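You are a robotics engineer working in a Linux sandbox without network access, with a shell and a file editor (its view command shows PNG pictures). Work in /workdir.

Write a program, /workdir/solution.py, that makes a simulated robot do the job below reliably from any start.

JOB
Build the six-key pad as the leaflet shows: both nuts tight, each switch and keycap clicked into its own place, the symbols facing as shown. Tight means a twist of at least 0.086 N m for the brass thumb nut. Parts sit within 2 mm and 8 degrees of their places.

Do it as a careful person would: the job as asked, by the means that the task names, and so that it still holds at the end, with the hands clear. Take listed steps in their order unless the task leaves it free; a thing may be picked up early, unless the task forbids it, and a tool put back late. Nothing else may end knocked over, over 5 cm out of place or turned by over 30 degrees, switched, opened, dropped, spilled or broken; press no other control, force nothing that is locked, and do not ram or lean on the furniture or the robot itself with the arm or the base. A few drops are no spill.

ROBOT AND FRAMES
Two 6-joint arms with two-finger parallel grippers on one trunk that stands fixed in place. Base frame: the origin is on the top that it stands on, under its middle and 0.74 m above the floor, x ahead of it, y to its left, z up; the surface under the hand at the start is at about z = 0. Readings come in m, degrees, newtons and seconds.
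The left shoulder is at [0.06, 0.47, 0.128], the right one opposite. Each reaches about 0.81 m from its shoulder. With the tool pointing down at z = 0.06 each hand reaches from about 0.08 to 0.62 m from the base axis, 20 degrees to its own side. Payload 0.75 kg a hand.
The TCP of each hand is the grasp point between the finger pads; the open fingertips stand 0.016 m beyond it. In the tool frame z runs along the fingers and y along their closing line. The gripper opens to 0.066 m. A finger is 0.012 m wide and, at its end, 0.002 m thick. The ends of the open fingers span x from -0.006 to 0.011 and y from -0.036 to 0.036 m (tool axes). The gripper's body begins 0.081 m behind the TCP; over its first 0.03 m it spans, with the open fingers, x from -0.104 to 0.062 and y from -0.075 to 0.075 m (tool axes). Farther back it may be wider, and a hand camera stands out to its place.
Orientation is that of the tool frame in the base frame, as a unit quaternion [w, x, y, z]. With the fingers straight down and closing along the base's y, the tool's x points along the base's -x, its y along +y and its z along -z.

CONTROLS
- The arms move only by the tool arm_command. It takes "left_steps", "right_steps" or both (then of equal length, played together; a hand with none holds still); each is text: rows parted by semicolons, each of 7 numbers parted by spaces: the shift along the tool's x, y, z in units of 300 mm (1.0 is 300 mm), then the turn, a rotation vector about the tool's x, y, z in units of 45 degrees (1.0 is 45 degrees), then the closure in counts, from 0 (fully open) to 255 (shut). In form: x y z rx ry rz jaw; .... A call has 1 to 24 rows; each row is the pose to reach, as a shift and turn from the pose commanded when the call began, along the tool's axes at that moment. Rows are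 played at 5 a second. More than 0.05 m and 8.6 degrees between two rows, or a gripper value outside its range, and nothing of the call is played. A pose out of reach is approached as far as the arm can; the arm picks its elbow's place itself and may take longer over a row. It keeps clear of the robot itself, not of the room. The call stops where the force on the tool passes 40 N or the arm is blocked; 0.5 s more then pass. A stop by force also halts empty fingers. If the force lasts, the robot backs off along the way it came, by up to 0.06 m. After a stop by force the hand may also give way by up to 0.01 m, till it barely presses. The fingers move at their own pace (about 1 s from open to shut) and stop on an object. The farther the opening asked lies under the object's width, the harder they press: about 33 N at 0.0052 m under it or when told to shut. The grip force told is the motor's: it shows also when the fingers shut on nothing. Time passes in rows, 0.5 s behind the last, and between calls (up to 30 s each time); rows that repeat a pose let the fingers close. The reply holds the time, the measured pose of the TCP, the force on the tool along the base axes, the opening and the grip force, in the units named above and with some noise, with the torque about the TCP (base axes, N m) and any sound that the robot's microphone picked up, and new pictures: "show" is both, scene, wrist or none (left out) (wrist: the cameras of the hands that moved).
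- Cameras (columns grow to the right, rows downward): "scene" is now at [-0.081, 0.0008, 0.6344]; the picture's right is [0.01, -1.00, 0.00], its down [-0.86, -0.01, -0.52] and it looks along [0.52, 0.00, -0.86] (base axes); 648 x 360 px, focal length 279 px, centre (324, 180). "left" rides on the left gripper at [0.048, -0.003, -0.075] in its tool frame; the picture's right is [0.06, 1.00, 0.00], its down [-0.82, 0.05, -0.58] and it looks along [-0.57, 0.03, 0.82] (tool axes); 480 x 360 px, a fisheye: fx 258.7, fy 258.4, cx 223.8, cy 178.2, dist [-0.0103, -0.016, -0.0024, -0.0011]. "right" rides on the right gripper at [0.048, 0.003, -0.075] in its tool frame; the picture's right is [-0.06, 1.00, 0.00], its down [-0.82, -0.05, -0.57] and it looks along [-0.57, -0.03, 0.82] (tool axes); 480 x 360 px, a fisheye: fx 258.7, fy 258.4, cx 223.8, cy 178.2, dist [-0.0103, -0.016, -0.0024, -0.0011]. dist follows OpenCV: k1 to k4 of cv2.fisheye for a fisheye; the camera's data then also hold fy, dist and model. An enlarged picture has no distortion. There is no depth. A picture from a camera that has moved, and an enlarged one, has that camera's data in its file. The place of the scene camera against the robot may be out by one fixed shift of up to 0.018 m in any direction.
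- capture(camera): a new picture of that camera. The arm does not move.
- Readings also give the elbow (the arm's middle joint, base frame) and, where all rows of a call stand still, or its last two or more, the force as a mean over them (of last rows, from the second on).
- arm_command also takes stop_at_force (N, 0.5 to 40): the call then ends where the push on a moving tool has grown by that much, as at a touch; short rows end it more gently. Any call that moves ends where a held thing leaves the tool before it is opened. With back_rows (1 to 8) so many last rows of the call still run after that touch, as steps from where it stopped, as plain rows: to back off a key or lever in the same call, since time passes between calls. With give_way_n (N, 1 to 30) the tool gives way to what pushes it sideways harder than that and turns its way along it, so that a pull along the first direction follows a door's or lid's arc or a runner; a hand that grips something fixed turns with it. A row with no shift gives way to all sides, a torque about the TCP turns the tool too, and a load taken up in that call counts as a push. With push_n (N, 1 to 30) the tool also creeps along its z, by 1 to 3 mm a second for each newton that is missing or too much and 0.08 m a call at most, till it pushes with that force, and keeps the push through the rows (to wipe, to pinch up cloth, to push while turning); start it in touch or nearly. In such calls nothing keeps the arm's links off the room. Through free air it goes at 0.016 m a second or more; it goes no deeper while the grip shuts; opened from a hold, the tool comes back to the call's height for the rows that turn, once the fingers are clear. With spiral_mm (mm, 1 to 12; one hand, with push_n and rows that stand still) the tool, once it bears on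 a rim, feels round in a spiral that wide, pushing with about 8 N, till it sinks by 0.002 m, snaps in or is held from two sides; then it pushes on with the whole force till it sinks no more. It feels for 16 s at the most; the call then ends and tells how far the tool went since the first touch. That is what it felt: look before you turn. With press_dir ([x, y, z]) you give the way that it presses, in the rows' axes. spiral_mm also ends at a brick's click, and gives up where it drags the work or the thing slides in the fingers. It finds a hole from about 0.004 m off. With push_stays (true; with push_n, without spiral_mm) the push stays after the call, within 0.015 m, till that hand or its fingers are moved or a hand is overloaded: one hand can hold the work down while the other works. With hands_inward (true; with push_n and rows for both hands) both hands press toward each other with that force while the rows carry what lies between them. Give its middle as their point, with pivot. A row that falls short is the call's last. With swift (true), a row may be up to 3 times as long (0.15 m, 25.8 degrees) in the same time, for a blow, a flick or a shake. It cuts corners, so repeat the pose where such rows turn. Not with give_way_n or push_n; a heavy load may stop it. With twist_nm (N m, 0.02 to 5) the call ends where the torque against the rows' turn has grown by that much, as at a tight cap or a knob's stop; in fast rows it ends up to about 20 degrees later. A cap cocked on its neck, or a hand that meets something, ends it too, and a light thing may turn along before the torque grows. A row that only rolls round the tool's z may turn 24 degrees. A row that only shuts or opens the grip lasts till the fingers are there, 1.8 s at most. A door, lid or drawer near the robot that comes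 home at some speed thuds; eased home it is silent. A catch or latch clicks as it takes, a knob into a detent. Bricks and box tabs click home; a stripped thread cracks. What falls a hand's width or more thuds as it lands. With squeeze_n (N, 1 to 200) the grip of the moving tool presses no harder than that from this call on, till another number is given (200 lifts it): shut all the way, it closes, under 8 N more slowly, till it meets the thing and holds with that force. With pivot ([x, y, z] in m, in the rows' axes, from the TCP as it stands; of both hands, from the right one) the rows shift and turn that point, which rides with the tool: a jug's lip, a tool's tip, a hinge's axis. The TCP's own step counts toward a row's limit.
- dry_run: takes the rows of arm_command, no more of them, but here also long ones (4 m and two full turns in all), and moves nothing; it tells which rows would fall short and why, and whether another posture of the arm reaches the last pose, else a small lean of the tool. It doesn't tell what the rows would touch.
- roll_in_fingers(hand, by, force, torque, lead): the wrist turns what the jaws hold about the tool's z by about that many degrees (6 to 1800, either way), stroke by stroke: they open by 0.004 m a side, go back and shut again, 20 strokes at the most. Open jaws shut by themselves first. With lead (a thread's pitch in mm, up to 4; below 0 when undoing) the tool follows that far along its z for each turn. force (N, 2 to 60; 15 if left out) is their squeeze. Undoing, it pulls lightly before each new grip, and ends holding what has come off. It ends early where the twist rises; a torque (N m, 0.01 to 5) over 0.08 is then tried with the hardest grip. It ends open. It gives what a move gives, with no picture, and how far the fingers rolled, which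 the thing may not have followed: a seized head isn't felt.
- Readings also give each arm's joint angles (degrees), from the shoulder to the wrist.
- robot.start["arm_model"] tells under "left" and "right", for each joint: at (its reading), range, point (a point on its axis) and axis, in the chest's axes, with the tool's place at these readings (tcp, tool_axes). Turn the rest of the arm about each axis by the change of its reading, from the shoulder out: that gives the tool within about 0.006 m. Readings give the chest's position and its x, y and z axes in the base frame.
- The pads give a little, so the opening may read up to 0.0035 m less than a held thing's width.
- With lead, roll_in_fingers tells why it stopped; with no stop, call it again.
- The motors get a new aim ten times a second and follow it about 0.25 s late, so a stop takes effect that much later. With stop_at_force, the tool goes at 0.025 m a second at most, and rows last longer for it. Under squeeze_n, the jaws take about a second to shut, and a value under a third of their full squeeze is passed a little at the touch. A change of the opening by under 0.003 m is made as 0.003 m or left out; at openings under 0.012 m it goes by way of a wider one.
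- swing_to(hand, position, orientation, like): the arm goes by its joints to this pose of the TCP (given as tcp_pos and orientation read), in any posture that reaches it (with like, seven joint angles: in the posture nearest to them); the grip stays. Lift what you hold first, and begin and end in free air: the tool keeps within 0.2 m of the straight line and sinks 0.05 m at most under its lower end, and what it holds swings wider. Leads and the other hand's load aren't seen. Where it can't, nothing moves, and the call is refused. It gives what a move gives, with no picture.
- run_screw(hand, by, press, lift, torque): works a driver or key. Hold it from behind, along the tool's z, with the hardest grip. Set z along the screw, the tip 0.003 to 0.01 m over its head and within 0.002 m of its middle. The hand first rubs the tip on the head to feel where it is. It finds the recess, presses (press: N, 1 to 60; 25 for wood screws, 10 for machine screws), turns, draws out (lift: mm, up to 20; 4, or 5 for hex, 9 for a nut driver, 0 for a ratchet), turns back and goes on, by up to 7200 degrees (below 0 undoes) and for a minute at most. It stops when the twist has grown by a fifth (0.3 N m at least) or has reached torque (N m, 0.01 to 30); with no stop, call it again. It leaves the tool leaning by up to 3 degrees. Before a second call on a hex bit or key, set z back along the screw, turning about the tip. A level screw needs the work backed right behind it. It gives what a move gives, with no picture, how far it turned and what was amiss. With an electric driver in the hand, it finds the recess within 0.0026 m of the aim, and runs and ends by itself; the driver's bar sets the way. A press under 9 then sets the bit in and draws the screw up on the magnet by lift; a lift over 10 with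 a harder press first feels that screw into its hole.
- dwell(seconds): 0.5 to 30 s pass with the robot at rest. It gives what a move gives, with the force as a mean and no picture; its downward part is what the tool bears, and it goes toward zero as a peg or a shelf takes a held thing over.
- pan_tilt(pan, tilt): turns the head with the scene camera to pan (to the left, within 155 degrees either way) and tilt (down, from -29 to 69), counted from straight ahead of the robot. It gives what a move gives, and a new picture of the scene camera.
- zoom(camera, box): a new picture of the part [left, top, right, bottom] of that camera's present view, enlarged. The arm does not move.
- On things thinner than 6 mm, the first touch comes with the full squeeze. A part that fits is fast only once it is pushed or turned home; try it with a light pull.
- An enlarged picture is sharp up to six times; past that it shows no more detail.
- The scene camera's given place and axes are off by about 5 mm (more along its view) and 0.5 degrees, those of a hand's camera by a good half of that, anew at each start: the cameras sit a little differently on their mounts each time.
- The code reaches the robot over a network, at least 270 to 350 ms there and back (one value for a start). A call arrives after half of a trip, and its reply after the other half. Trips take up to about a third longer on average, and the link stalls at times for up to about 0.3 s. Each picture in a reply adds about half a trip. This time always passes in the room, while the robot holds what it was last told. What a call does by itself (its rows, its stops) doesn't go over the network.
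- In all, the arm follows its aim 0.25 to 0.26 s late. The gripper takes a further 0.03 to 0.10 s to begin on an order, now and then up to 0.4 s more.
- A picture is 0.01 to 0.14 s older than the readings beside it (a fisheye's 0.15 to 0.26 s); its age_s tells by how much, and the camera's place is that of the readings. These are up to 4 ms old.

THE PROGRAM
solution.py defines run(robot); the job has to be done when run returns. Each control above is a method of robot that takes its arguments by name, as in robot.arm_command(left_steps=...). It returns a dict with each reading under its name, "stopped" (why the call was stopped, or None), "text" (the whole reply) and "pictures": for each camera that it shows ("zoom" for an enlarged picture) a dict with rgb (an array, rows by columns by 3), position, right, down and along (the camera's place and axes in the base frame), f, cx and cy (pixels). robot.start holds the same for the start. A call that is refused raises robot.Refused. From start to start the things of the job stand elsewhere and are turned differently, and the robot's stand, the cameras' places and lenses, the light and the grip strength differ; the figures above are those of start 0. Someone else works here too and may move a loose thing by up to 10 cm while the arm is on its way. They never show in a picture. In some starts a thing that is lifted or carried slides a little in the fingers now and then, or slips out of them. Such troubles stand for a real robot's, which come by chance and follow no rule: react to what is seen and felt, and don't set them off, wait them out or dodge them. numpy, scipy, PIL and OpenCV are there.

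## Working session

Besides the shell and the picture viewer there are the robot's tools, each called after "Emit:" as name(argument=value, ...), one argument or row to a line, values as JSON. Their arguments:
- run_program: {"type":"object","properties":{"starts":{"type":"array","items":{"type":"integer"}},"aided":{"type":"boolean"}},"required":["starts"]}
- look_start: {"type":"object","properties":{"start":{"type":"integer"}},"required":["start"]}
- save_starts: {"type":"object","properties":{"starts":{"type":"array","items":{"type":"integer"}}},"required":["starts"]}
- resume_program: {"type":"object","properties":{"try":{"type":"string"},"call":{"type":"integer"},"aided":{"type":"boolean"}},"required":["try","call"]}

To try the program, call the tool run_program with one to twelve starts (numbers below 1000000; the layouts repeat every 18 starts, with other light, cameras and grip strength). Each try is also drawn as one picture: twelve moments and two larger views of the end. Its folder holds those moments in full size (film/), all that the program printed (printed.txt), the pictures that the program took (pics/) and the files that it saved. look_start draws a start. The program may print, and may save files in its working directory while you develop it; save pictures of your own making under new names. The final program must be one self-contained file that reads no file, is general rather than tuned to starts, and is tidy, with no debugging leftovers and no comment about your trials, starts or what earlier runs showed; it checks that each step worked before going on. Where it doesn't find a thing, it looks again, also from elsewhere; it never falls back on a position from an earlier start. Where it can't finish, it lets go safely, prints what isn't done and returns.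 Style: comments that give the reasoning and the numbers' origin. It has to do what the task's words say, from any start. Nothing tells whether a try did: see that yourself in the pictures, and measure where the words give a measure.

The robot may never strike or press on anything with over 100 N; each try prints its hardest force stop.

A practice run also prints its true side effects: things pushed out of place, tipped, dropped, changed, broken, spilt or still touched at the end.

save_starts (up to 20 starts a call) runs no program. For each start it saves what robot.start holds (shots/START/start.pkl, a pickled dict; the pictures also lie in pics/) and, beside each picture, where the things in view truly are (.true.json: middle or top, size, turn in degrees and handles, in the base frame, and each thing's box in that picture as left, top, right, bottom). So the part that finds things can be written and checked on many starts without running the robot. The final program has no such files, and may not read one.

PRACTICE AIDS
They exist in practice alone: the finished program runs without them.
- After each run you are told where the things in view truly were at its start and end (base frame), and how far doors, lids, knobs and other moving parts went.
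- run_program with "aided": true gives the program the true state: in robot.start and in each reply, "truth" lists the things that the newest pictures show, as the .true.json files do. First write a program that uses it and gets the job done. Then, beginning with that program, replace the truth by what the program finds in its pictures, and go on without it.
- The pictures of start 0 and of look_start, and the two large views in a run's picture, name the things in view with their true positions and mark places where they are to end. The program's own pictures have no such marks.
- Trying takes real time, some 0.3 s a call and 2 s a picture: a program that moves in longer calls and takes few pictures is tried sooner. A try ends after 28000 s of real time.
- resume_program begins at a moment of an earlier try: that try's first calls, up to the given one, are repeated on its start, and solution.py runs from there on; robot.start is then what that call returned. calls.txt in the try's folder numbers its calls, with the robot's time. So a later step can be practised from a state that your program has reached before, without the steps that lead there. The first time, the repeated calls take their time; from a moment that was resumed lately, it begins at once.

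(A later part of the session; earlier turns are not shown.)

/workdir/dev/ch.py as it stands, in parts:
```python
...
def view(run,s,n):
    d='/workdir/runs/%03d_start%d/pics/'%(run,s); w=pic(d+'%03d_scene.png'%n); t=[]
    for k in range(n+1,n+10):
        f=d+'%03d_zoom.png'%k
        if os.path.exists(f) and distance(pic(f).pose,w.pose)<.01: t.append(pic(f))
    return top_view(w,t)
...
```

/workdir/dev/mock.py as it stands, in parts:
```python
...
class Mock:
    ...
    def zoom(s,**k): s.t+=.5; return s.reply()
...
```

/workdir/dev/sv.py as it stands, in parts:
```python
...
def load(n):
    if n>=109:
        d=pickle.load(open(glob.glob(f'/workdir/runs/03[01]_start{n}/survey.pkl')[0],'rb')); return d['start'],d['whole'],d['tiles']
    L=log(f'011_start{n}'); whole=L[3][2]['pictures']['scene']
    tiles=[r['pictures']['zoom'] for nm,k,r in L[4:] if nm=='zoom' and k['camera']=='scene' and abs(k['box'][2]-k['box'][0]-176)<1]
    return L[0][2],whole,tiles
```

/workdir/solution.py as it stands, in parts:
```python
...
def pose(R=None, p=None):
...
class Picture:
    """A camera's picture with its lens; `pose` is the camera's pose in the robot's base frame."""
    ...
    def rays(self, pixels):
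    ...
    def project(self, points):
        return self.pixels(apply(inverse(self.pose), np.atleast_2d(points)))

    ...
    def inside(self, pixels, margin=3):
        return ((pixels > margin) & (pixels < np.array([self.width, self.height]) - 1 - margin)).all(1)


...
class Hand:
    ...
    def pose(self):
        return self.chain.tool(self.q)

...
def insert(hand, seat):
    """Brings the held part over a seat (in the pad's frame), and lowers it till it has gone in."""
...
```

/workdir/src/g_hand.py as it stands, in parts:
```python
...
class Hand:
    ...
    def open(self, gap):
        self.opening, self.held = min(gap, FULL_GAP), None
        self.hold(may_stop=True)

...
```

Emit:
run_program(
  starts=[230,231,232,233,234,235,236,237,238,239,240,241],
)

```text
start 230: the program ran to its end; ended at 2577 s after 1723 calls; force stops 0; side effects: none; picture: runs/055_start230/film.png
truly, at the start (base frame, m): keypad base middle [0.28, -0.069, 0.016], turned 4.0 degrees; keypad circuit board middle [0.362, 0.144, 0.016], turned -95.0 degrees; switch plate middle [0.39, -0.278, 0.013], turned -102.0 degrees; brass thumb nut middle [0.41, -0.086, 0.006], turned 136.0 degrees; brass thumb nut middle [0.199, -0.162, 0.006], turned 96.0 degrees; red key switch middle [0.113, 0.166, 0.008], turned -47.0 degrees; yellow key switch middle [0.199, 0.271, 0.008], turned 149.0 degrees; blue key switch middle [0.11, 0.079, 0.008], turned -88.0 degrees; brown key switch middle [0.11, 0.016, 0.008], turned -169.0 degrees; green key switch middle [0.465, 0.297, 0.008], turned -88.0 degrees; purple key switch middle [0.251, 0.088, 0.008], turned -7.0 degrees; white keycap middle [0.119, -0.242, 0.006], turned 161.0 degrees; teal keycap middle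 [0.166, 0.006, 0.006], turned 81.0 degrees; grey keycap middle [0.422, 0.063, 0.006], turned -16.0 degrees; orange keycap middle [0.277, -0.383, 0.006], turned 79.0 degrees; black keycap middle [0.269, -0.306, 0.006], turned -56.0 degrees
truly, at the end (base frame, m): keypad base middle [0.279, -0.074, 0.016], turned 4.0 degrees; keypad circuit board middle [0.278, -0.065, 0.021], turned 3.0 degrees; switch plate middle [0.278, -0.073, 0.023], turned 4.0 degrees; brass thumb nut middle [0.204, -0.078, 0.032], turned -69.0 degrees; brass thumb nut middle [0.354, -0.069, 0.032], turned -128.0 degrees; red key switch middle [0.231, -0.077, 0.027], turned 4.0 degrees; yellow key switch middle [0.25, -0.075, 0.027], turned 4.0 degrees; blue key switch middle [0.269, -0.074, 0.027], turned -176.0 degrees; brown key switch middle [0.288, -0.073, 0.027], turned -176.0 degrees; green key switch middle [0.307, -0.071, 0.027], turned 4.0 degrees; purple key switch middle [0.326, -0.07, 0.027], turned 4.0 degrees; white keycap middle [0.231, -0.077, 0.037], turned 4.0 degrees; teal keycap middle [0.25, -0.075, 0.037], turned 4.0 degrees; grey keycap middle [0.269, -0.074, 0.037], turned 4.0 degrees; orange keycap middle [0.288, -0.073, 0.037], turned 94.0 degrees; black keycap middle [0.307, -0.071, 0.037], turned -176.0 degrees
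The circuit board: the pad does not show around its seat.
The pad is built.

start 231: the program ran to its end; ended at 2285 s after 1525 calls; force stops 0; side effects: none; picture: runs/055_start231/film.png
truly, at the start (base frame, m): keypad base middle [0.265, 0.011, 0.016], turned -88.0 degrees; keypad circuit board middle [0.36, 0.226, 0.016], turned -91.0 degrees; switch plate middle [0.348, -0.218, 0.017], turned -89.0 degrees; brass thumb nut middle [0.435, -0.025, 0.006], turned 0.0 degrees; brass thumb nut middle [0.355, -0.023, 0.006], turned 155.0 degrees; red key switch middle [0.169, 0.346, 0.008], turned -101.0 degrees; yellow key switch middle [0.19, 0.146, 0.008], turned -99.0 degrees; blue key switch middle [0.341, 0.387, 0.008], turned 75.0 degrees; brown key switch middle [0.179, -0.024, 0.008], turned 49.0 degrees; green key switch middle [0.371, 0.08, 0.008], turned 54.0 degrees; purple key switch middle [0.416, 0.201, 0.008], turned -38.0 degrees; white keycap middle [0.225, -0.154, 0.006], turned 2.0 degrees; teal keycap middle [0.17, -0.273, 0.006], turned -116.0 degrees; grey keycap middle [0.207, -0.227, 0.006], turned -130.0 degrees; orange keycap middle [0.388, -0.095, 0.006], turned -50.0 degrees; black keycap middle [0.132, 0.075, 0.006], turned 134.0 degrees
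truly, at the end (base frame, m): keypad base middle [0.263, 0.01, 0.016], turned -88.0 degrees; keypad circuit board middle [0.272, 0.01, 0.021], turned -88.0 degrees; switch plate middle [0.263, 0.01, 0.023], turned -88.0 degrees; brass thumb nut middle [0.266, -0.065, 0.032], turned 163.0 degrees; brass thumb nut middle [0.261, 0.085, 0.032], turned -62.0 degrees; red key switch middle [0.262, 0.057, 0.027], turned 91.0 degrees; yellow key switch middle [0.263, 0.038, 0.027], turned 92.0 degrees; blue key switch middle [0.263, 0.019, 0.027], turned 92.0 degrees; brown key switch middle [0.264, 0.0, 0.027], turned -88.0 degrees; green key switch middle [0.264, -0.019, 0.027], turned 92.0 degrees; purple key switch middle [0.265, -0.038, 0.027], turned 92.0 degrees; white keycap middle [0.262, 0.057, 0.037], turned -88.0 degrees; teal keycap middle [0.263, 0.038, 0.037], turned -88.0 degrees; grey keycap middle [0.263, 0.019, 0.037], turned -88.0 degrees; orange keycap middle [0.264, 0.0, 0.037], turned 2.0 degrees; black keycap middle [0.264, -0.019, 0.037], turned 91.0 degrees
The pad is built.

start 232: the program ran to its end; ended at 2415 s after 1551 calls; force stops 0; side effects: none; picture: runs/055_start232/film.png
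truly, at the start (base frame, m): keypad base middle [0.298, -0.034, 0.016], turned -93.0 degrees; keypad circuit board middle [0.368, 0.225, 0.016], turned -85.0 degrees; switch plate middle [0.308, -0.288, 0.003], turned -84.0 degrees; brass thumb nut middle [0.398, -0.104, 0.006], turned -26.0 degrees; brass thumb nut middle [0.167, 0.054, 0.006], turned 82.0 degrees; red key switch middle [0.104, -0.06, 0.008], turned -46.0 degrees; yellow key switch middle [0.38, 0.021, 0.008], turned -125.0 degrees; blue key switch middle [0.125, 0.257, 0.008], turned 45.0 degrees; brown key switch middle [0.417, 0.097, 0.008], turned -48.0 degrees; green key switch middle [0.452, 0.153, 0.008], turned -54.0 degrees; purple key switch middle [0.376, -0.063, 0.008], turned -149.0 degrees; white keycap middle [0.197, -0.267, 0.006], turned -106.0 degrees; teal keycap middle [0.223, -0.053, 0.006], turned -124.0 degrees; grey keycap middle [0.24, -0.211, 0.006], turned -27.0 degrees; orange keycap middle [0.428, -0.009, 0.006], turned -72.0 degrees; black keycap middle [0.435, -0.113, 0.006], turned 88.0 degrees
truly, at the end (base frame, m): keypad base middle [0.297, -0.035, 0.016], turned -93.0 degrees; keypad circuit board middle [0.306, -0.034, 0.021], turned -93.0 degrees; switch plate middle [0.297, -0.034, 0.023], turned -93.0 degrees; brass thumb nut middle [0.3, 0.04, 0.032], turned 144.0 degrees; brass thumb nut middle [0.293, -0.109, 0.032], turned -174.0 degrees; red key switch middle [0.299, 0.014, 0.027], turned -93.0 degrees; yellow key switch middle [0.298, -0.005, 0.027], turned 87.0 degrees; blue key switch middle [0.297, -0.024, 0.027], turned 87.0 degrees; brown key switch middle [0.297, -0.043, 0.027], turned -93.0 degrees; green key switch middle [0.296,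 -0.063, 0.027], turned -3.0 degrees; purple key switch middle [0.295, -0.082, 0.027], turned -93.0 degrees; white keycap middle [0.299, 0.014, 0.037], turned -93.0 degrees; teal keycap middle [0.298, -0.005, 0.037], turned -93.0 degrees; grey keycap middle [0.297, -0.024, 0.037], turned -93.0 degrees; orange keycap middle [0.297, -0.043, 0.037], turned -3.0 degrees; black keycap middle [0.296, -0.063, 0.037], turned 87.0 degrees
The pad is built.

start 233: the program ran to its end; ended at 2518 s after 1685 calls; force stops 0; side effects: none; picture: runs/055_start233/film.png
truly, at the start (base frame, m): keypad base middle [0.294, -0.076, 0.016], turned -83.0 degrees; keypad circuit board middle [0.367, 0.155, 0.016], turned -90.0 degrees; switch plate middle [0.376, -0.325, 0.017], turned -96.0 degrees; brass thumb nut middle [0.209, -0.096, 0.006], turned 59.0 degrees; brass thumb nut middle [0.152, -0.271, 0.006], turned 170.0 degrees; red key switch middle [0.438, -0.03, 0.008], turned -152.0 degrees; yellow key switch middle [0.426, 0.242, 0.008], turned -19.0 degrees; blue key switch middle [0.457, 0.17, 0.008], turned 165.0 degrees; brown key switch middle [0.421, 0.068, 0.008], turned 169.0 degrees; green key switch middle [0.308, 0.063, 0.008], turned 35.0 degrees; purple key switch middle [0.416, -0.08, 0.008], turned -10.0 degrees; white keycap middle [0.194, -0.139, 0.006], turned 54.0 degrees; teal keycap middle [0.17, -0.202, 0.006], turned -18.0 degrees; grey keycap middle [0.214, -0.219, 0.006], turned -28.0 degrees; orange keycap middle [0.381, -0.001, 0.006], turned 67.0 degrees; black keycap middle [0.447, -0.339, 0.006], turned -39.0 degrees
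truly, at the end (base frame, m): keypad base middle [0.294, -0.076, 0.016], turned -82.0 degrees; keypad circuit board middle [0.302, -0.075, 0.021], turned -82.0 degrees; switch plate middle [0.294, -0.077, 0.023], turned -82.0 degrees; brass thumb nut middle [0.283, -0.002, 0.032], turned -168.0 degrees; brass thumb nut middle [0.304, -0.151, 0.032], turned -32.0 degrees; yellow key switch middle [0.29, -0.048, 0.027], turned 98.0 degrees; blue key switch middle [0.292, -0.067, 0.027], turned 98.0 degrees; brown key switch middle [0.295, -0.086, 0.027], turned 98.0 degrees; green key switch middle [0.298, -0.105, 0.027], turned 98.0 degrees; purple key switch middle [0.301, -0.124, 0.027], turned 98.0 degrees; white keycap middle [0.287, -0.029, 0.037], turned -82.0 degrees; teal keycap middle [0.29, -0.048, 0.037], turned -81.0 degrees; grey keycap middle [0.292, -0.067, 0.037], turned -82.0 degrees; orange keycap middle [0.295, -0.086, 0.037], turned 98.0 degrees; black keycap middle [0.298, -0.105, 0.037], turned 99.0 degrees; pink keycap middle [0.301, -0.124, 0.037], turned 98.0 degrees
The left thumb nut: the pad does not show around its seat.
The left thumb nut: the pad does not show around its seat.
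The orange keycap: it is not home.
The pad is built.

start 234: the program ran to its end; ended at 2298 s after 1579 calls; force stops 0; side effects: none; picture: runs/055_start234/film.png
truly, at the start (base frame, m): keypad base middle [0.255, 0.117, 0.016], turned -2.0 degrees; keypad circuit board middle [0.367, 0.305, 0.016], turned -90.0 degrees; switch plate middle [0.341, -0.168, 0.017], turned -98.0 degrees; brass thumb nut middle [0.205, -0.152, 0.006], turned -167.0 degrees; brass thumb nut middle [0.115, 0.179, 0.006], turned -179.0 degrees; red key switch middle [0.386, 0.179, 0.008], turned -36.0 degrees; yellow key switch middle [0.187, 0.365, 0.008], turned -5.0 degrees; blue key switch middle [0.472, 0.347, 0.008], turned -100.0 degrees; brown key switch middle [0.275, -0.035, 0.008], turned 92.0 degrees; green key switch middle [0.24, 0.401, 0.008], turned -135.0 degrees; purple key switch middle [-0.005, 0.238, 0.008], turned 104.0 degrees; white keycap middle [0.186, -0.079, 0.006], turned 136.0 degrees; teal keycap middle [0.405, 0.011, 0.006], turned -164.0 degrees; grey keycap middle [0.414, -0.266, 0.006], turned 2.0 degrees; orange keycap middle [0.419, 0.049, 0.006], turned -13.0 degrees; black keycap middle [0.402, -0.055, 0.006], turned -96.0 degrees
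truly, at the end (base frame, m): keypad base middle [0.255, 0.119, 0.016], turned -2.0 degrees; keypad circuit board middle [0.255, 0.128, 0.021], turned -2.0 degrees; switch plate middle [0.255, 0.119, 0.023], turned -2.0 degrees; brass thumb nut middle [0.18, 0.122, 0.032], turned 14.0 degrees; brass thumb nut middle [0.33, 0.116, 0.032], turned 14.0 degrees; red key switch middle [0.207, 0.12, 0.027], turned 178.0 degrees; yellow key switch middle [0.226, 0.12, 0.027], turned 178.0 degrees; blue key switch middle [0.245, 0.119, 0.027], turned 178.0 degrees; brown key switch middle [0.264, 0.118, 0.027], turned -92.0 degrees; green key switch middle [0.283, 0.118, 0.027], turned 178.0 degrees; white keycap middle [0.207, 0.12, 0.037], turned -2.0 degrees; teal keycap middle [0.226, 0.12, 0.037], turned -2.0 degrees; grey keycap middle [0.245, 0.119, 0.037], turned -2.0 degrees; orange keycap middle [0.264, 0.118, 0.037], turned -2.0 degrees; black keycap middle [0.283, 0.118, 0.037], turned -2.0 degrees; pink keycap middle [0.303, 0.117, 0.037], turned 178.0 degrees
The pad is built.

start 235: the program ran to its end; ended at 2285 s after 1506 calls; force stops 0; side effects: none; picture: runs/055_start235/film.png
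truly, at the start (base frame, m): keypad base middle [0.311, 0.003, 0.016], turned -94.0 degrees; keypad circuit board middle [0.383, 0.235, 0.016], turned -97.0 degrees; switch plate middle [0.358, -0.255, 0.017], turned -90.0 degrees; brass thumb nut middle [0.112, -0.05, 0.006], turned -175.0 degrees; brass thumb nut middle [0.175, -0.257, 0.006], turned 85.0 degrees; red key switch middle [0.397, 0.003, 0.008], turned -158.0 degrees; yellow key switch middle [0.126, 0.226, 0.008], turned -118.0 degrees; blue key switch middle [0.127, 0.34, 0.008], turned 106.0 degrees; brown key switch middle [0.083, 0.28, 0.008], turned -15.0 degrees; green key switch middle [0.164, 0.153, 0.008], turned -76.0 degrees; purple key switch middle [0.204, -0.137, 0.008], turned 96.0 degrees; white keycap middle [0.186, 0.02, 0.006], turned -123.0 degrees; teal keycap middle [0.268, -0.28, 0.006], turned 120.0 degrees; grey keycap middle [0.388, -0.083, 0.006], turned -154.0 degrees; orange keycap middle [0.4, -0.123, 0.006], turned 174.0 degrees; black keycap middle [0.28, -0.208, 0.006], turned -99.0 degrees
truly, at the end (base frame, m): keypad base middle [0.308, 0.003, 0.016], turned -94.0 degrees; keypad circuit board middle [0.317, 0.002, 0.021], turned -94.0 degrees; switch plate middle [0.308, 0.003, 0.023], turned -94.0 degrees; brass thumb nut middle [0.313, 0.078, 0.032], turned 37.0 degrees; brass thumb nut middle [0.303, -0.072, 0.032], turned -120.0 degrees; red key switch middle [0.312, 0.05, 0.027], turned -94.0 degrees; yellow key switch middle [0.31, 0.031, 0.027], turned 86.0 degrees; blue key switch middle [0.309, 0.012, 0.027], turned 176.0 degrees; green key switch middle [0.307, -0.026, 0.027], turned -94.0 degrees; purple key switch middle [0.305, -0.045,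 0.027], turned -94.0 degrees; white keycap middle [0.312, 0.05, 0.037], turned -94.0 degrees; teal keycap middle [0.31, 0.031, 0.037], turned -94.0 degrees; grey keycap middle [0.309, 0.012, 0.037], turned -94.0 degrees; orange keycap middle [0.308, -0.007, 0.037], turned 176.0 degrees; black keycap middle [0.307, -0.026, 0.037], turned -94.0 degrees; pink keycap middle [0.305, -0.045, 0.037], turned 176.0 degrees
The pad is built.

start 236: the program ran to its end; ended at 2464 s after 1547 calls; force stops 0; side effects: none; picture: runs/055_start236/film.png
truly, at the start (base frame, m): keypad base middle [0.247, 0.011, 0.016], turned 89.0 degrees; keypad circuit board middle [0.37, 0.26, 0.015], turned -87.0 degrees; switch plate middle [0.286, -0.201, 0.003], turned -70.0 degrees; brass thumb nut middle [0.111, -0.059, 0.006], turned 51.0 degrees; brass thumb nut middle [0.437, 0.181, 0.006], turned -150.0 degrees; red key switch middle [0.289, 0.147, 0.008], turned 81.0 degrees; yellow key switch middle [0.386, 0.111, 0.008], turned -95.0 degrees; blue key switch middle [0.153, -0.028, 0.008], turned 13.0 degrees; brown key switch middle [0.413, 0.044, 0.008], turned -81.0 degrees; green key switch middle [0.438, 0.272, 0.008], turned -149.0 degrees; purple key switch middle [0.18, 0.146, 0.008], turned 174.0 degrees; white keycap middle [0.069, -0.099, 0.006], turned -162.0 degrees; teal keycap middle [0.342, 0.0, 0.006], turned -73.0 degrees; grey keycap middle [0.136, -0.313, 0.006], turned -126.0 degrees; orange keycap middle [0.159, 0.107, 0.006], turned 69.0 degrees; black keycap middle [0.412, -0.286, 0.006], turned 6.0 degrees
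truly, at the end (base frame, m): keypad base middle [0.244, 0.01, 0.016], turned 88.0 degrees; keypad circuit board middle [0.235, 0.011, 0.021], turned 88.0 degrees; switch plate middle [0.244, 0.01, 0.023], turned 88.0 degrees; brass thumb nut middle [0.247, 0.085, 0.032], turned -155.0 degrees; brass thumb nut middle [0.242, -0.065, 0.032], turned -43.0 degrees; red key switch middle [0.243, -0.037, 0.027], turned 88.0 degrees; yellow key switch middle [0.243, -0.018, 0.027], turned -92.0 degrees; blue key switch middle [0.244, 0.001, 0.027], turned -92.0 degrees; brown key switch middle [0.245, 0.02, 0.027], turned 178.0 degrees; green key switch middle [0.245, 0.039, 0.027], turned 178.0 degrees; purple key switch middle [0.246, 0.058, 0.027], turned 88.0 degrees; white keycap middle [0.243, -0.037, 0.037], turned 88.0 degrees; teal keycap middle [0.243, -0.018, 0.037], turned 88.0 degrees; grey keycap middle [0.244, 0.001, 0.037], turned 88.0 degrees; orange keycap middle [0.245, 0.02, 0.037], turned 88.0 degrees; black keycap middle [0.245, 0.039, 0.037], turned 88.0 degrees
The pad is built.

start 237: the program ran to its end; ended at 2464 s after 1611 calls; force stops 0; side effects: none; picture: runs/055_start237/film.png
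truly, at the start (base frame, m): keypad base middle [0.258, -0.043, 0.016], turned -87.0 degrees; keypad circuit board middle [0.428, 0.202, 0.004], turned -74.0 degrees; switch plate middle [0.366, -0.273, 0.017], turned -99.0 degrees; brass thumb nut middle [0.368, 0.032, 0.006], turned -26.0 degrees; brass thumb nut middle [0.147, -0.058, 0.006], turned -70.0 degrees; red key switch middle [0.101, 0.086, 0.008], turned -51.0 degrees; yellow key switch middle [0.291, 0.297, 0.008], turned 61.0 degrees; blue key switch middle [0.165, -0.149, 0.008], turned -128.0 degrees; brown key switch middle [0.177, 0.332, 0.008], turned -108.0 degrees; green key switch middle [0.09, 0.138, 0.008], turned 26.0 degrees; purple key switch middle [0.429, -0.052, 0.008], turned 106.0 degrees; white keycap middle [0.404, -0.099, 0.006], turned 12.0 degrees; teal keycap middle [0.129, -0.353, 0.006], turned -56.0 degrees; grey keycap middle [0.298, -0.342, 0.006], turned 158.0 degrees; orange keycap middle [0.301, -0.207, 0.006], turned -108.0 degrees; black keycap middle [0.175, -0.009, 0.006], turned 133.0 degrees
truly, at the end (base frame, m): keypad base middle [0.258, -0.041, 0.016], turned -87.0 degrees; keypad circuit board middle [0.267, -0.04, 0.021], turned -87.0 degrees; switch plate middle [0.258, -0.041, 0.023], turned -86.0 degrees; brass thumb nut middle [0.254, 0.034, 0.032], turned 114.0 degrees; brass thumb nut middle [0.262, -0.116, 0.032], turned 59.0 degrees; red key switch middle [0.255, 0.007, 0.027], turned 93.0 degrees; yellow key switch middle [0.256, -0.012, 0.027], turned 94.0 degrees; blue key switch middle [0.257, -0.031, 0.027], turned -86.0 degrees; brown key switch middle [0.258, -0.05, 0.027], turned 94.0 degrees; green key switch middle [0.26, -0.069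, 0.027], turned 4.0 degrees; purple key switch middle [0.261, -0.088, 0.027], turned 94.0 degrees; white keycap middle [0.255, 0.007, 0.037], turned -86.0 degrees; teal keycap middle [0.256, -0.012, 0.037], turned -86.0 degrees; grey keycap middle [0.257, -0.031, 0.037], turned -86.0 degrees; orange keycap middle [0.258, -0.05, 0.037], turned -86.0 degrees; black keycap middle [0.26, -0.069, 0.037], turned 93.0 degrees
The pad is built.

start 238: the program ran to its end; ended at 2549 s after 1630 calls; force stops 0; side effects: none; picture: runs/055_start238/film.png
truly, at the start (base frame, m): keypad base middle [0.145, -0.07, 0.016], turned -84.0 degrees; keypad circuit board middle [0.367, 0.205, 0.016], turned -90.0 degrees; switch plate middle [0.295, -0.283, 0.003], turned -91.0 degrees; brass thumb nut middle [0.273, -0.014, 0.006], turned -109.0 degrees; brass thumb nut middle [0.325, 0.061, 0.006], turned -45.0 degrees; red key switch middle [0.067, 0.182, 0.008], turned -17.0 degrees; yellow key switch middle [0.136, 0.131, 0.008], turned -140.0 degrees; blue key switch middle [0.13, 0.083, 0.008], turned 107.0 degrees; brown key switch middle [0.125, 0.293, 0.008], turned 137.0 degrees; green key switch middle [0.439, 0.126, 0.008], turned -42.0 degrees; purple key switch middle [0.205, 0.295, 0.008], turned 146.0 degrees; white keycap middle [0.319, -0.415, 0.006], turned 166.0 degrees; teal keycap middle [0.229, -0.202, 0.006], turned 166.0 degrees; grey keycap middle [0.039, -0.273, 0.006], turned 150.0 degrees; orange keycap middle [0.242, -0.329, 0.006], turned -53.0 degrees; black keycap middle [0.414, -0.141, 0.006], turned 118.0 degrees
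truly, at the end (base frame, m): keypad base middle [0.144, -0.07, 0.016], turned -84.0 degrees; keypad circuit board middle [0.153, -0.069, 0.021], turned -84.0 degrees; switch plate middle [0.144, -0.07, 0.023], turned -84.0 degrees; brass thumb nut middle [0.152, -0.144, 0.032], turned 56.0 degrees; brass thumb nut middle [0.136, 0.005, 0.032], turned 102.0 degrees; red key switch middle [0.139, -0.023, 0.027], turned 96.0 degrees; yellow key switch middle [0.141, -0.042, 0.027], turned 96.0 degrees; blue key switch middle [0.143, -0.061, 0.027], turned -83.0 degrees; brown key switch middle [0.145, -0.08, 0.027], turned -84.0 degrees; green key switch middle [0.147, -0.099, 0.027], turned -174.0 degrees; purple key switch middle [0.149, -0.118, 0.027], turned 6.0 degrees; white keycap middle [0.139, -0.023, 0.037], turned -83.0 degrees; teal keycap middle [0.141, -0.042, 0.037], turned -83.0 degrees; grey keycap middle [0.143, -0.061, 0.037], turned -84.0 degrees; orange keycap middle [0.145, -0.08, 0.037], turned 6.0 degrees; black keycap middle [0.147, -0.099, 0.037], turned 96.0 degrees
The pad is built.

start 239: the program ran to its end; ended at 2336 s after 1572 calls; force stops 0; side effects: none; picture: runs/055_start239/film.png
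truly, at the start (base frame, m): keypad base middle [0.193, -0.103, 0.016], turned 78.0 degrees; keypad circuit board middle [0.305, 0.072, 0.014], turned -88.0 degrees; switch plate middle [0.27, -0.358, 0.01], turned -95.0 degrees; brass thumb nut middle [0.365, -0.364, 0.006], turned -49.0 degrees; brass thumb nut middle [0.393, -0.114, 0.006], turned 65.0 degrees; red key switch middle [0.044, -0.064, 0.008], turned -175.0 degrees; yellow key switch middle [0.125, 0.254, 0.008], turned 11.0 degrees; blue key switch middle [0.247, 0.26, 0.008], turned -157.0 degrees; brown key switch middle [0.09, 0.08, 0.008], turned -118.0 degrees; green key switch middle [0.398, 0.127, 0.008], turned -128.0 degrees; purple key switch middle [0.401, 0.029, 0.008], turned -90.0 degrees; white keycap middle [0.034, -0.144, 0.006], turned -179.0 degrees; teal keycap middle [0.089, 0.013, 0.006], turned -73.0 degrees; grey keycap middle [0.254, -0.231, 0.006], turned -100.0 degrees; orange keycap middle [0.077, -0.156, 0.006], turned -31.0 degrees; black keycap middle [0.354, -0.085, 0.006], turned -163.0 degrees
truly, at the end (base frame, m): keypad base middle [0.192, -0.104, 0.016], turned 78.0 degrees; keypad circuit board middle [0.183, -0.101, 0.021], turned 78.0 degrees; switch plate middle [0.192, -0.103, 0.023], turned 78.0 degrees; brass thumb nut middle [0.207, -0.03, 0.032], turned 160.0 degrees; brass thumb nut middle [0.177, -0.177, 0.032], turned -116.0 degrees; red key switch middle [0.182, -0.15, 0.027], turned -102.0 degrees; yellow key switch middle [0.186, -0.131, 0.027], turned 78.0 degrees; blue key switch middle [0.19, -0.113, 0.027], turned 78.0 degrees; brown key switch middle [0.194, -0.094, 0.027], turned 78.0 degrees; green key switch middle [0.198, -0.075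, 0.027], turned 78.0 degrees; purple key switch middle [0.202, -0.057, 0.027], turned -102.0 degrees; white keycap middle [0.182, -0.15, 0.037], turned 78.0 degrees; teal keycap middle [0.186, -0.131, 0.037], turned 78.0 degrees; grey keycap middle [0.19, -0.113, 0.037], turned 78.0 degrees; orange keycap middle [0.194, -0.094, 0.037], turned -12.0 degrees; black keycap middle [0.198, -0.075, 0.037], turned -102.0 degrees
The switch plate: a straight move leaves the arm's reach.
The pad is built.

start 240: the program ran to its end; ended at 2764 s after 1770 calls; force stops 0; side effects: none; picture: runs/055_start240/film.png
truly, at the start (base frame, m): keypad base middle [0.312, 0.134, 0.016], turned 14.0 degrees; keypad circuit board middle [0.36, 0.318, 0.016], turned -90.0 degrees; switch plate middle [0.315, -0.192, 0.003], turned -87.0 degrees; brass thumb nut middle [0.247, 0.026, 0.006], turned -158.0 degrees; brass thumb nut middle [0.119, 0.175, 0.006], turned -67.0 degrees; red key switch middle [0.252, -0.098, 0.008], turned 130.0 degrees; yellow key switch middle [0.109, 0.317, 0.008], turned -101.0 degrees; blue key switch middle [0.451, 0.159, 0.008], turned 37.0 degrees; brown key switch middle [0.414, 0.004, 0.008], turned -58.0 degrees; green key switch middle [0.051, 0.107, 0.008], turned -139.0 degrees; purple key switch middle [0.163, 0.3, 0.008], turned -128.0 degrees; white keycap middle [0.178, 0.053, 0.006], turned -162.0 degrees; teal keycap middle [0.259, -0.143, 0.006], turned -127.0 degrees; grey keycap middle [0.31, -0.008, 0.006], turned -22.0 degrees; orange keycap middle [0.138, -0.191, 0.006], turned 65.0 degrees; black keycap middle [0.197, 0.012, 0.006], turned -29.0 degrees
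truly, at the end (base frame, m): keypad base middle [0.311, 0.136, 0.016], turned 15.0 degrees; keypad circuit board middle [0.309, 0.144, 0.021], turned 15.0 degrees; switch plate middle [0.311, 0.136, 0.023], turned 15.0 degrees; brass thumb nut middle [0.239, 0.117, 0.032], turned -16.0 degrees; brass thumb nut middle [0.384, 0.155, 0.032], turned 139.0 degrees; red key switch middle [0.265, 0.124, 0.027], turned 15.0 degrees; yellow key switch middle [0.283, 0.128, 0.027], turned 15.0 degrees; blue key switch middle [0.302, 0.133, 0.027], turned -165.0 degrees; brown key switch middle [0.32, 0.138, 0.027], turned 15.0 degrees; green key switch middle [0.339, 0.143, 0.027], turned -165.0 degrees; purple key switch middle [0.357, 0.148, 0.027], turned -165.0 degrees; white keycap middle [0.265, 0.124, 0.037], turned 14.0 degrees; teal keycap middle [0.283, 0.128, 0.037], turned 15.0 degrees; grey keycap middle [0.302, 0.133, 0.037], turned 15.0 degrees; orange keycap middle [0.32, 0.138, 0.037], turned -165.0 degrees; black keycap middle [0.339, 0.143, 0.037], turned 15.0 degrees
The yellow switch: it is not where it was last seen.
The pad is built.

start 241: the program ran to its end; ended at 2573 s after 1652 calls; force stops 0; side effects: none; picture: runs/055_start241/film.png
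truly, at the start (base frame, m): keypad base middle [0.203, -0.013, 0.016], turned 47.0 degrees; keypad circuit board middle [0.349, 0.221, 0.016], turned -85.0 degrees; switch plate middle [0.305, -0.286, 0.003], turned -73.0 degrees; brass thumb nut middle [0.367, -0.064, 0.006], turned -33.0 degrees; brass thumb nut middle [0.046, 0.131, 0.006], turned -114.0 degrees; red key switch middle [0.337, 0.019, 0.008], turned -83.0 degrees; yellow key switch middle [0.435, 0.215, 0.008], turned -20.0 degrees; blue key switch middle [0.372, 0.058, 0.008], turned -143.0 degrees; brown key switch middle [0.39, -0.011, 0.008], turned -86.0 degrees; green key switch middle [0.441, 0.1, 0.008], turned 99.0 degrees; purple key switch middle [0.186, 0.113, 0.008], turned -32.0 degrees; white keycap middle [0.413, -0.112, 0.006], turned -14.0 degrees; teal keycap middle [0.217, -0.138, 0.006], turned 93.0 degrees; grey keycap middle [0.101, -0.334, 0.006], turned -95.0 degrees; orange keycap middle [0.311, -0.434, 0.006], turned -66.0 degrees; black keycap middle [0.261, -0.156, 0.006], turned 17.0 degrees
truly, at the end (base frame, m): keypad base middle [0.203, -0.014, 0.016], turned 49.0 degrees; keypad circuit board middle [0.195, -0.007, 0.021], turned 49.0 degrees; switch plate middle [0.202, -0.013, 0.023], turned 49.0 degrees; brass thumb nut middle [0.153, -0.07, 0.032], turned 166.0 degrees; brass thumb nut middle [0.252, 0.043, 0.032], turned 65.0 degrees; red key switch middle [0.171, -0.049, 0.027], turned -131.0 degrees; yellow key switch middle [0.184, -0.035, 0.027], turned 49.0 degrees; blue key switch middle [0.196, -0.02, 0.027], turned 49.0 degrees; brown key switch middle [0.209, -0.006, 0.027], turned -131.0 degrees; green key switch middle [0.221, 0.008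, 0.027], turned 49.0 degrees; purple key switch middle [0.234, 0.023, 0.027], turned 49.0 degrees; white keycap middle [0.171, -0.049, 0.037], turned 49.0 degrees; teal keycap middle [0.184, -0.035, 0.037], turned 49.0 degrees; grey keycap middle [0.196, -0.02, 0.037], turned 49.0 degrees; orange keycap middle [0.209, -0.006, 0.037], turned -41.0 degrees; black keycap middle [0.221, 0.008, 0.037], turned 49.0 degrees
The pink keycap: it is not home.
The pad is built.
```

```bash
cd /workdir; ls runs/055_start230; ls runs/055_start230/film; head -c 1500 runs/055_start230/calls.txt; echo; grep -c . runs/055_start230/calls.txt; grep -i -E 'snap|torque|thud|crack' runs/055_start230/calls.txt | head -30 | cut -c1-250
```

```text
calls.txt
film
film.png
pics
printed.txt
solution.py
00_0s.png
01_68s.png
02_208s.png
03_374s.png
04_623s.png
05_819s.png
06_1206s.png
07_1499s.png
08_1770s.png
09_2000s.png
10_2329s.png
11_2577s.png
1 1.4 s pan_tilt
2 2.6 s swing_to
3 5.9 s arm_command
4 7.0 s swing_to
5 10.6 s arm_command
6 10.9 s capture
7 11.4 s zoom
8 11.9 s zoom
9 12.4 s zoom
10 12.9 s zoom
11 13.4 s zoom
12 13.9 s zoom
13 14.4 s zoom
14 14.9 s zoom
15 15.4 s zoom
16 19.5 s arm_command
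17 20.8 s dwell
18 21.2 s zoom
19 22.5 s swing_to
20 27.2 s arm_command
21 28.5 s dwell
22 28.8 s zoom
23 32.1 s arm_command
24 33.4 s dwell
25 33.8 s zoom
26 37.3 s arm_command
27 38.6 s dwell
28 38.9 s zoom
29 42.1 s arm_command
30 43.4 s dwell
31 43.8 s zoom
32 49.0 s arm_command
33 50.0 s arm_command
34 51.4 s dwell
35 51.7 s zoom
36 53.0 s swing_to
37 56.8 s arm_command
38 58.2 s dwell
39 58.5 s zoom
40 61.8 s arm_command
41 63.1 s dwell
42 63.5 s zoom
43 68.4 s arm_command
44 69.8 s dwell
45 70.1 s zoom
46 73.7 s arm_command
47 75.0 s dwell
48 75.3 s zoom
49 81.3 s arm_command
50 83.1 s arm_command
51 84.5 s dwell
52 84.8 s zoom
53 88.2 s arm_command
54 89.6 s dwell
55 90.0 s zoom
56 94.6 s arm_command
57 96.0 s dwell
58 96.3 s zoom
59 100.6 s arm_command
60 102.0 s dwell
61 102.3 s zoom
62 108.5 s arm_command
63 113.5 s arm_command
64 116.4 s arm_command
65 116.9 s capture
66 117.3 s zoom
67 117.8 s zoom
68 118.3 s zoom
69 118.9 s zoom
70 119.3 s zoom
71 119.8 s zoom
72 120.3 s zoom
73 120.9 s zoom
74 121.3 s zoom
75 132.6 s capture
76 133.1 s zoom
77 133.7 s zoom
78 134.2 s zoom
79 134.7 s zoom
80 135.2 s zoom
81 135.7 s zoom
82 136.2 s zoom
83 136.8 s zoom
84 137.2 s zoom
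85 143.5 s swing_to
86 148.5 s arm_co
1723
```

View /workdir/runs/055_start230/film.png

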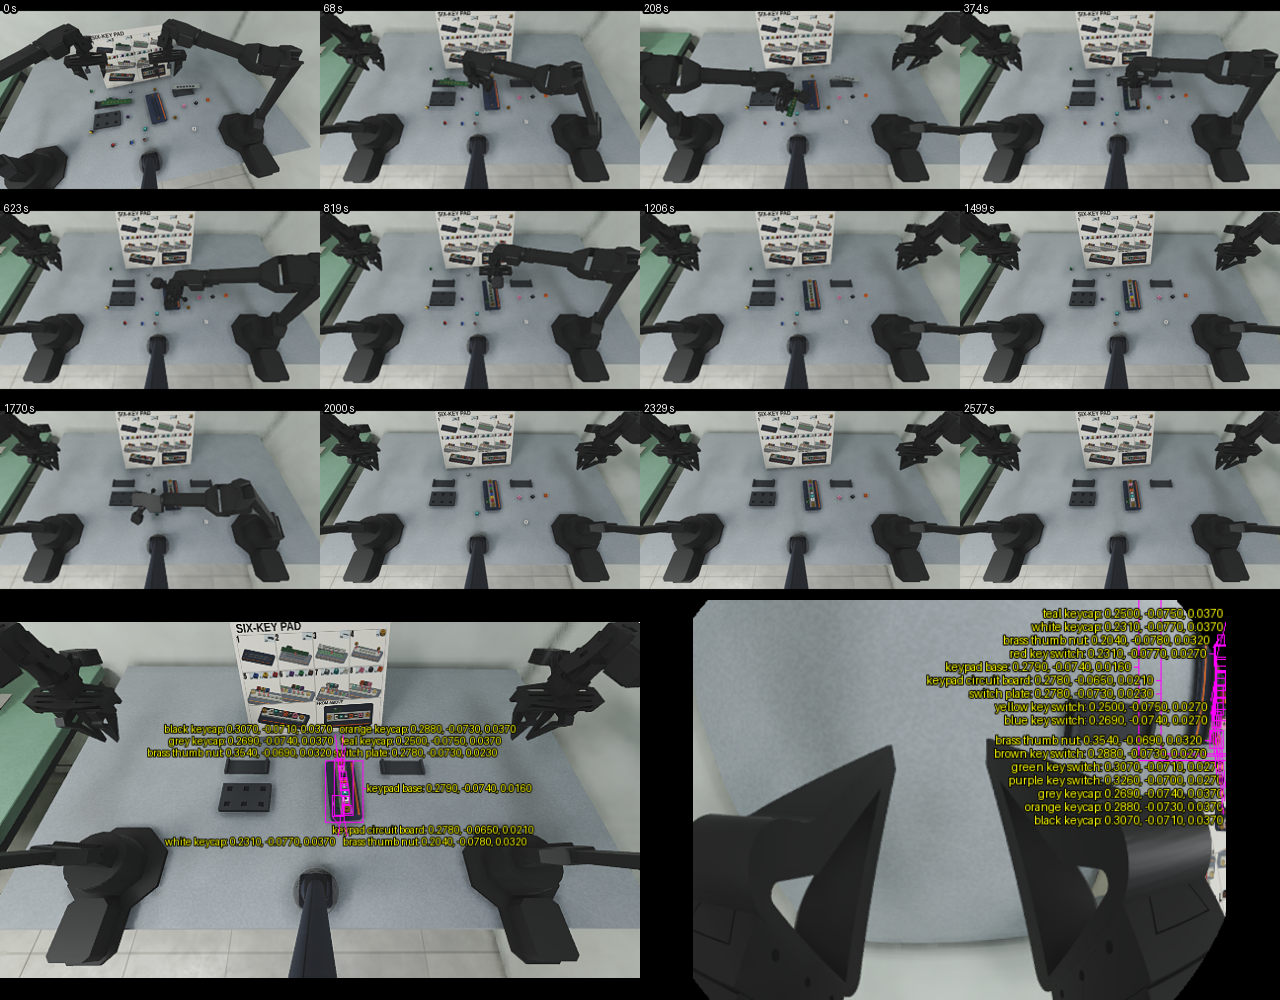

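```bash
cd /workdir; ls runs/055_start230/pics | tail -8; ls runs/055_start230/pics | wc -l; python - <<'EOF'
import cv2,glob,json,numpy as np
print(cv2.imread(sorted(glob.glob('runs/055_start230/film/*'))[-1]).shape)
print(open(sorted(glob.glob('runs/055_start230/pics/*.json'))[-1]).read()[:600])
EOF
```

```text
981_zoom.json
981_zoom.png
984_zoom.json
984_zoom.png
993_zoom.json
993_zoom.png
996_zoom.json
996_zoom.png
904
(400, 640, 3)
{"position": [0.1375, -0.0796, 0.1171], "right": [-0.4909, 0.8707, -0.031], "down": [0.865, 0.4913, 0.1018], "along": [0.1039, 0.0232, -0.9943], "f": 1450.3, "cx": 239.8, "cy": 565.0, "age_s": 0.226}
```

```bash
cd /workdir; cat > dev/ends.py <<'EOF'
import cv2,glob,json,sys,os,numpy as np
run=sys.argv[1]; tiles=[]
for d in sorted(glob.glob(f'/workdir/runs/{run}_start*')):
    fs=sorted(glob.glob(d+'/pics/*zoom.png'),key=lambda f:int(os.path.basename(f).split('_')[0]))
    last=cv2.resize(cv2.imread(fs[-1]),(330,330))
    im=cv2.imread(sorted(glob.glob(d+'/film/*'))[-1])
    hsv=cv2.cvtColor(im,cv2.COLOR_BGR2HSV).astype(np.float32); s=hsv[...,1]*(hsv[...,2]>70)*(hsv[...,1]>90); s[:140]=0; s[:,:150]=0; s[:,500:]=0; s[330:]=0
    _,_,_,(u,v)=cv2.minMaxLoc(cv2.GaussianBlur(s,(0,0),14))
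    crop=cv2.resize(im[v-50:v+50,u-50:u+50],(330,330),interpolation=cv2.INTER_CUBIC)
    t=np.hstack([crop,last]); cv2.putText(t,d[-3:],(5,22),0,.8,(0,255,255),2); tiles.append(t)
while len(tiles)%3: tiles.append(tiles[0]*0)
cv2.imwrite(f'/tmp/ends_{run}.png',np.vstack([np.hstack(tiles[i:i+3]) for i in range(0,len(tiles),3)]))
EOF
python dev/ends.py 055
```

```text
(no output)
```

View /tmp/ends_055.png

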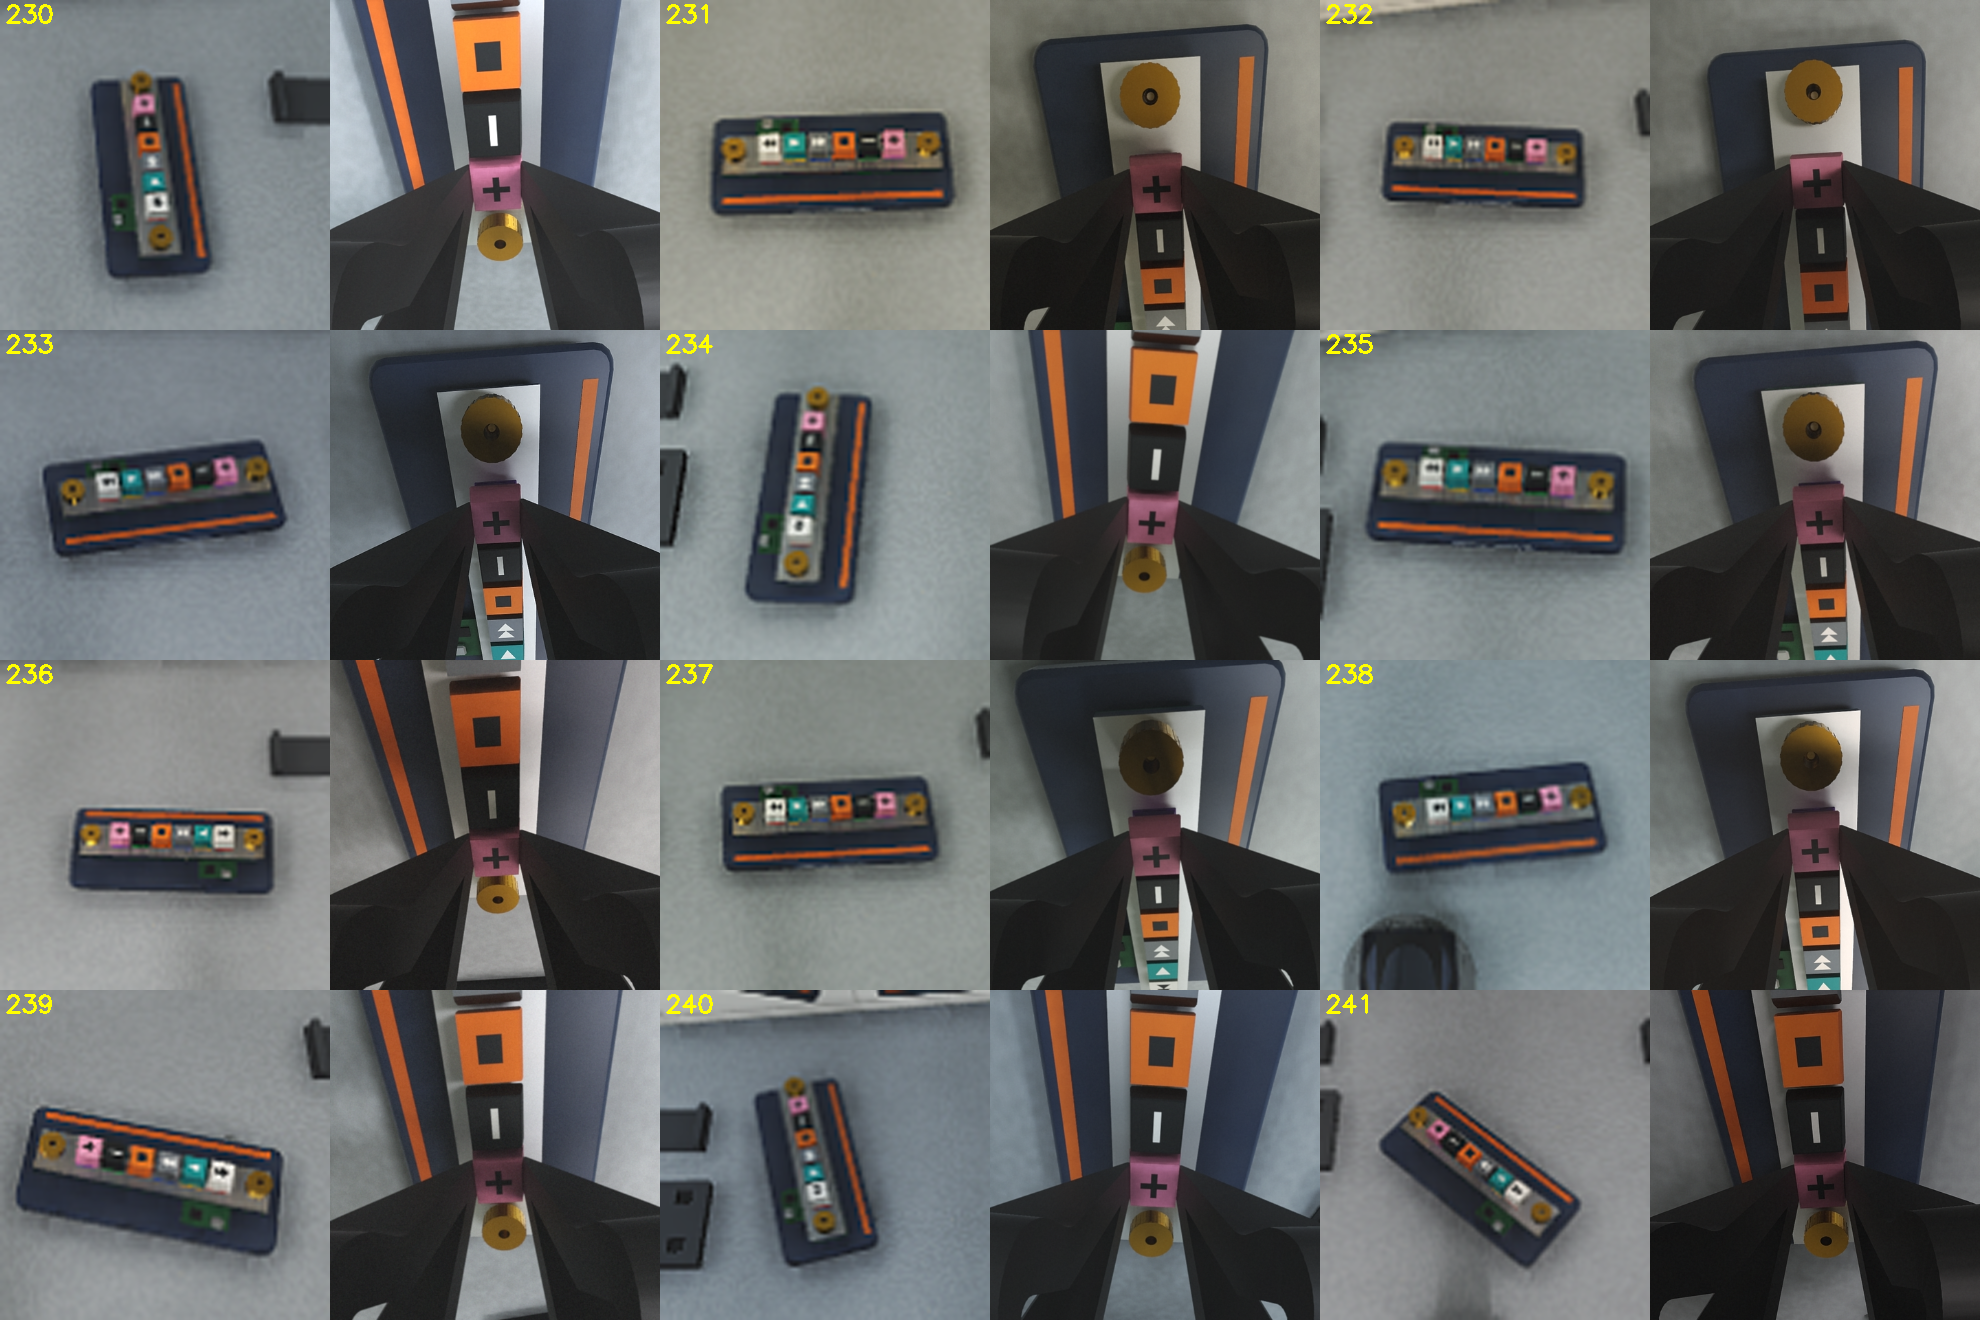

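```bash
cd /workdir; cat > dev/leaf.py <<'EOF'
import cv2,glob,json,sys,os,numpy as np
sys.path.insert(0,'/workdir')
import solution as S
tiles=[]
dirs=sorted(glob.glob('/workdir/runs/055_start*'))+[f'/workdir/runs/044_start{n}' for n in range(206,212)]
for d in dirs:
    fs=sorted(glob.glob(d+'/pics/*.png'),key=lambda f:int(os.path.basename(f).split('_')[0]))
    sc=[i for i,f in enumerate(fs) if f.endswith('scene.png')]
    i=sc[-1]
    pics=[]
    for f in fs[i:]:
        j=json.load(open(f[:-3]+'json')); j['rgb']=cv2.imread(f)[...,::-1]
        if j['rgb'].shape[1]!=648: break
        pics.append(S.Picture(j))
    whole=pics[0]; k=4
    us,vs=np.meshgrid(np.arange(0,648*k)/k,np.arange(0,150*k)/k)
    pts=whole.pose[:3,3]+whole.rays(np.c_[us.ravel(),vs.ravel()])@whole.pose[:3,:3].T
    out=np.zeros(us.shape+(3,),np.uint8)
    for p in pics:
        px=p.project(pts).astype(np.float32); m=p.inside(px,1).reshape(us.shape)
        out[m]=cv2.remap(np.ascontiguousarray(p.rgb),px.reshape(*us.shape,2),None,cv2.INTER_LINEAR)[m]
    w=cv2.GaussianBlur((whole.rgb[:100].min(2)>165).astype(np.float32),(0,0),3).mean(0); w=np.convolve(w,np.ones(150),'same'); u=int(w.argmax())*k
    u=np.clip(u,400,648*k-400)
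    t=cv2.resize(np.ascontiguousarray(out[120:500,u-400:u+400,::-1]),(660,314),interpolation=cv2.INTER_AREA); cv2.putText(t,d[-3:],(5,22),0,.8,(0,0,255),2); tiles.append(t)
for n in (0,1): cv2.imwrite(f'/tmp/leaf{n}.png',np.vstack([np.hstack(tiles[9*n+i:9*n+i+3]) for i in range(0,9,3)]))
EOF
python dev/leaf.py; for n in 200 201 203 204 205 206 207 208 209 210 211; do grep -hE 'stroke 45 2 0.12 True' runs/044_start$n/trace.txt | sed -E 's/.*(Tz[-0-9.]+).*/\1/' | tr '\n' ' '; echo " <- $n"; done; grep -B6 -A6 -m1 'stroke 45 2 0.12 True' runs/044_start200/trace.txt | cut -c1-220
```

```text
Tz0.01 Tz-0.02  <- 200
Tz-0.05 Tz0.04  <- 201
Tz-0.14 Tz-0.12  <- 203
Tz-0.08 Tz-0.10  <- 204
Tz0.01 Tz-0.12  <- 205
Tz-0.03 Tz-0.12  <- 206
Tz-0.05 Tz0.01  <- 207
Tz-0.01 Tz-0.10  <- 208
Tz-0.03 Tz-0.02  <- 209
Tz-0.10 Tz0.01  <- 210
Tz0.04 Tz-0.09  <- 211
[ 436  706.3]     pad ov58 0.99/355 [ 0.18 -0.49  0.06  0.04  0.01  0.19]
[ 437  706.3]   seated left thumb nut ov59 0.79/262 [ 0.3  -0.22 -0.22  0.22 -0.12  0.16] aside 0.39 h -0.19 
[ 443  715.2]   settle [ 0.31  0.6   0.4  -0.02 -0.01 -0.06]
[ 444  716.6]   closed F[-0.3, 0.0, -0.2] Tz0.01 gap17.1
[ 445  718.0]     press (6, 12, 12) F[0.3, 1.9, 12.8] Tz-0.02 gap17.1 [-0.1  -0.02 -0.18]
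[ 446  724.3]     * arm_command ['stopped in row 18 (right hand): the torque grew by the amount asked']
[ 446  724.3]   stroke 45 2 0.12 True spin -132 F[0.3, 1.1, -1.1] Tz0.01 gap15.9
[ 453  740.7]   travel right [ 300.  -451.1  190. ] [  5. -22. 116.  -1.  84.   4.]
[ 463  740.7]   again tray [0. 0. 0. 0. 0. 0.]
[ 463  740.7]   again stand [0. 0. 0. 0. 0. 0.]
[ 463  740.7]   again stand [-0.  0.  0.  0.  0.  0.]
[ 463  740.7] survey missing [] base [243.12  12.97   0.     0.     0.    87.14]
[ 463  740.7] ===== right thumb nut cpu 78
```

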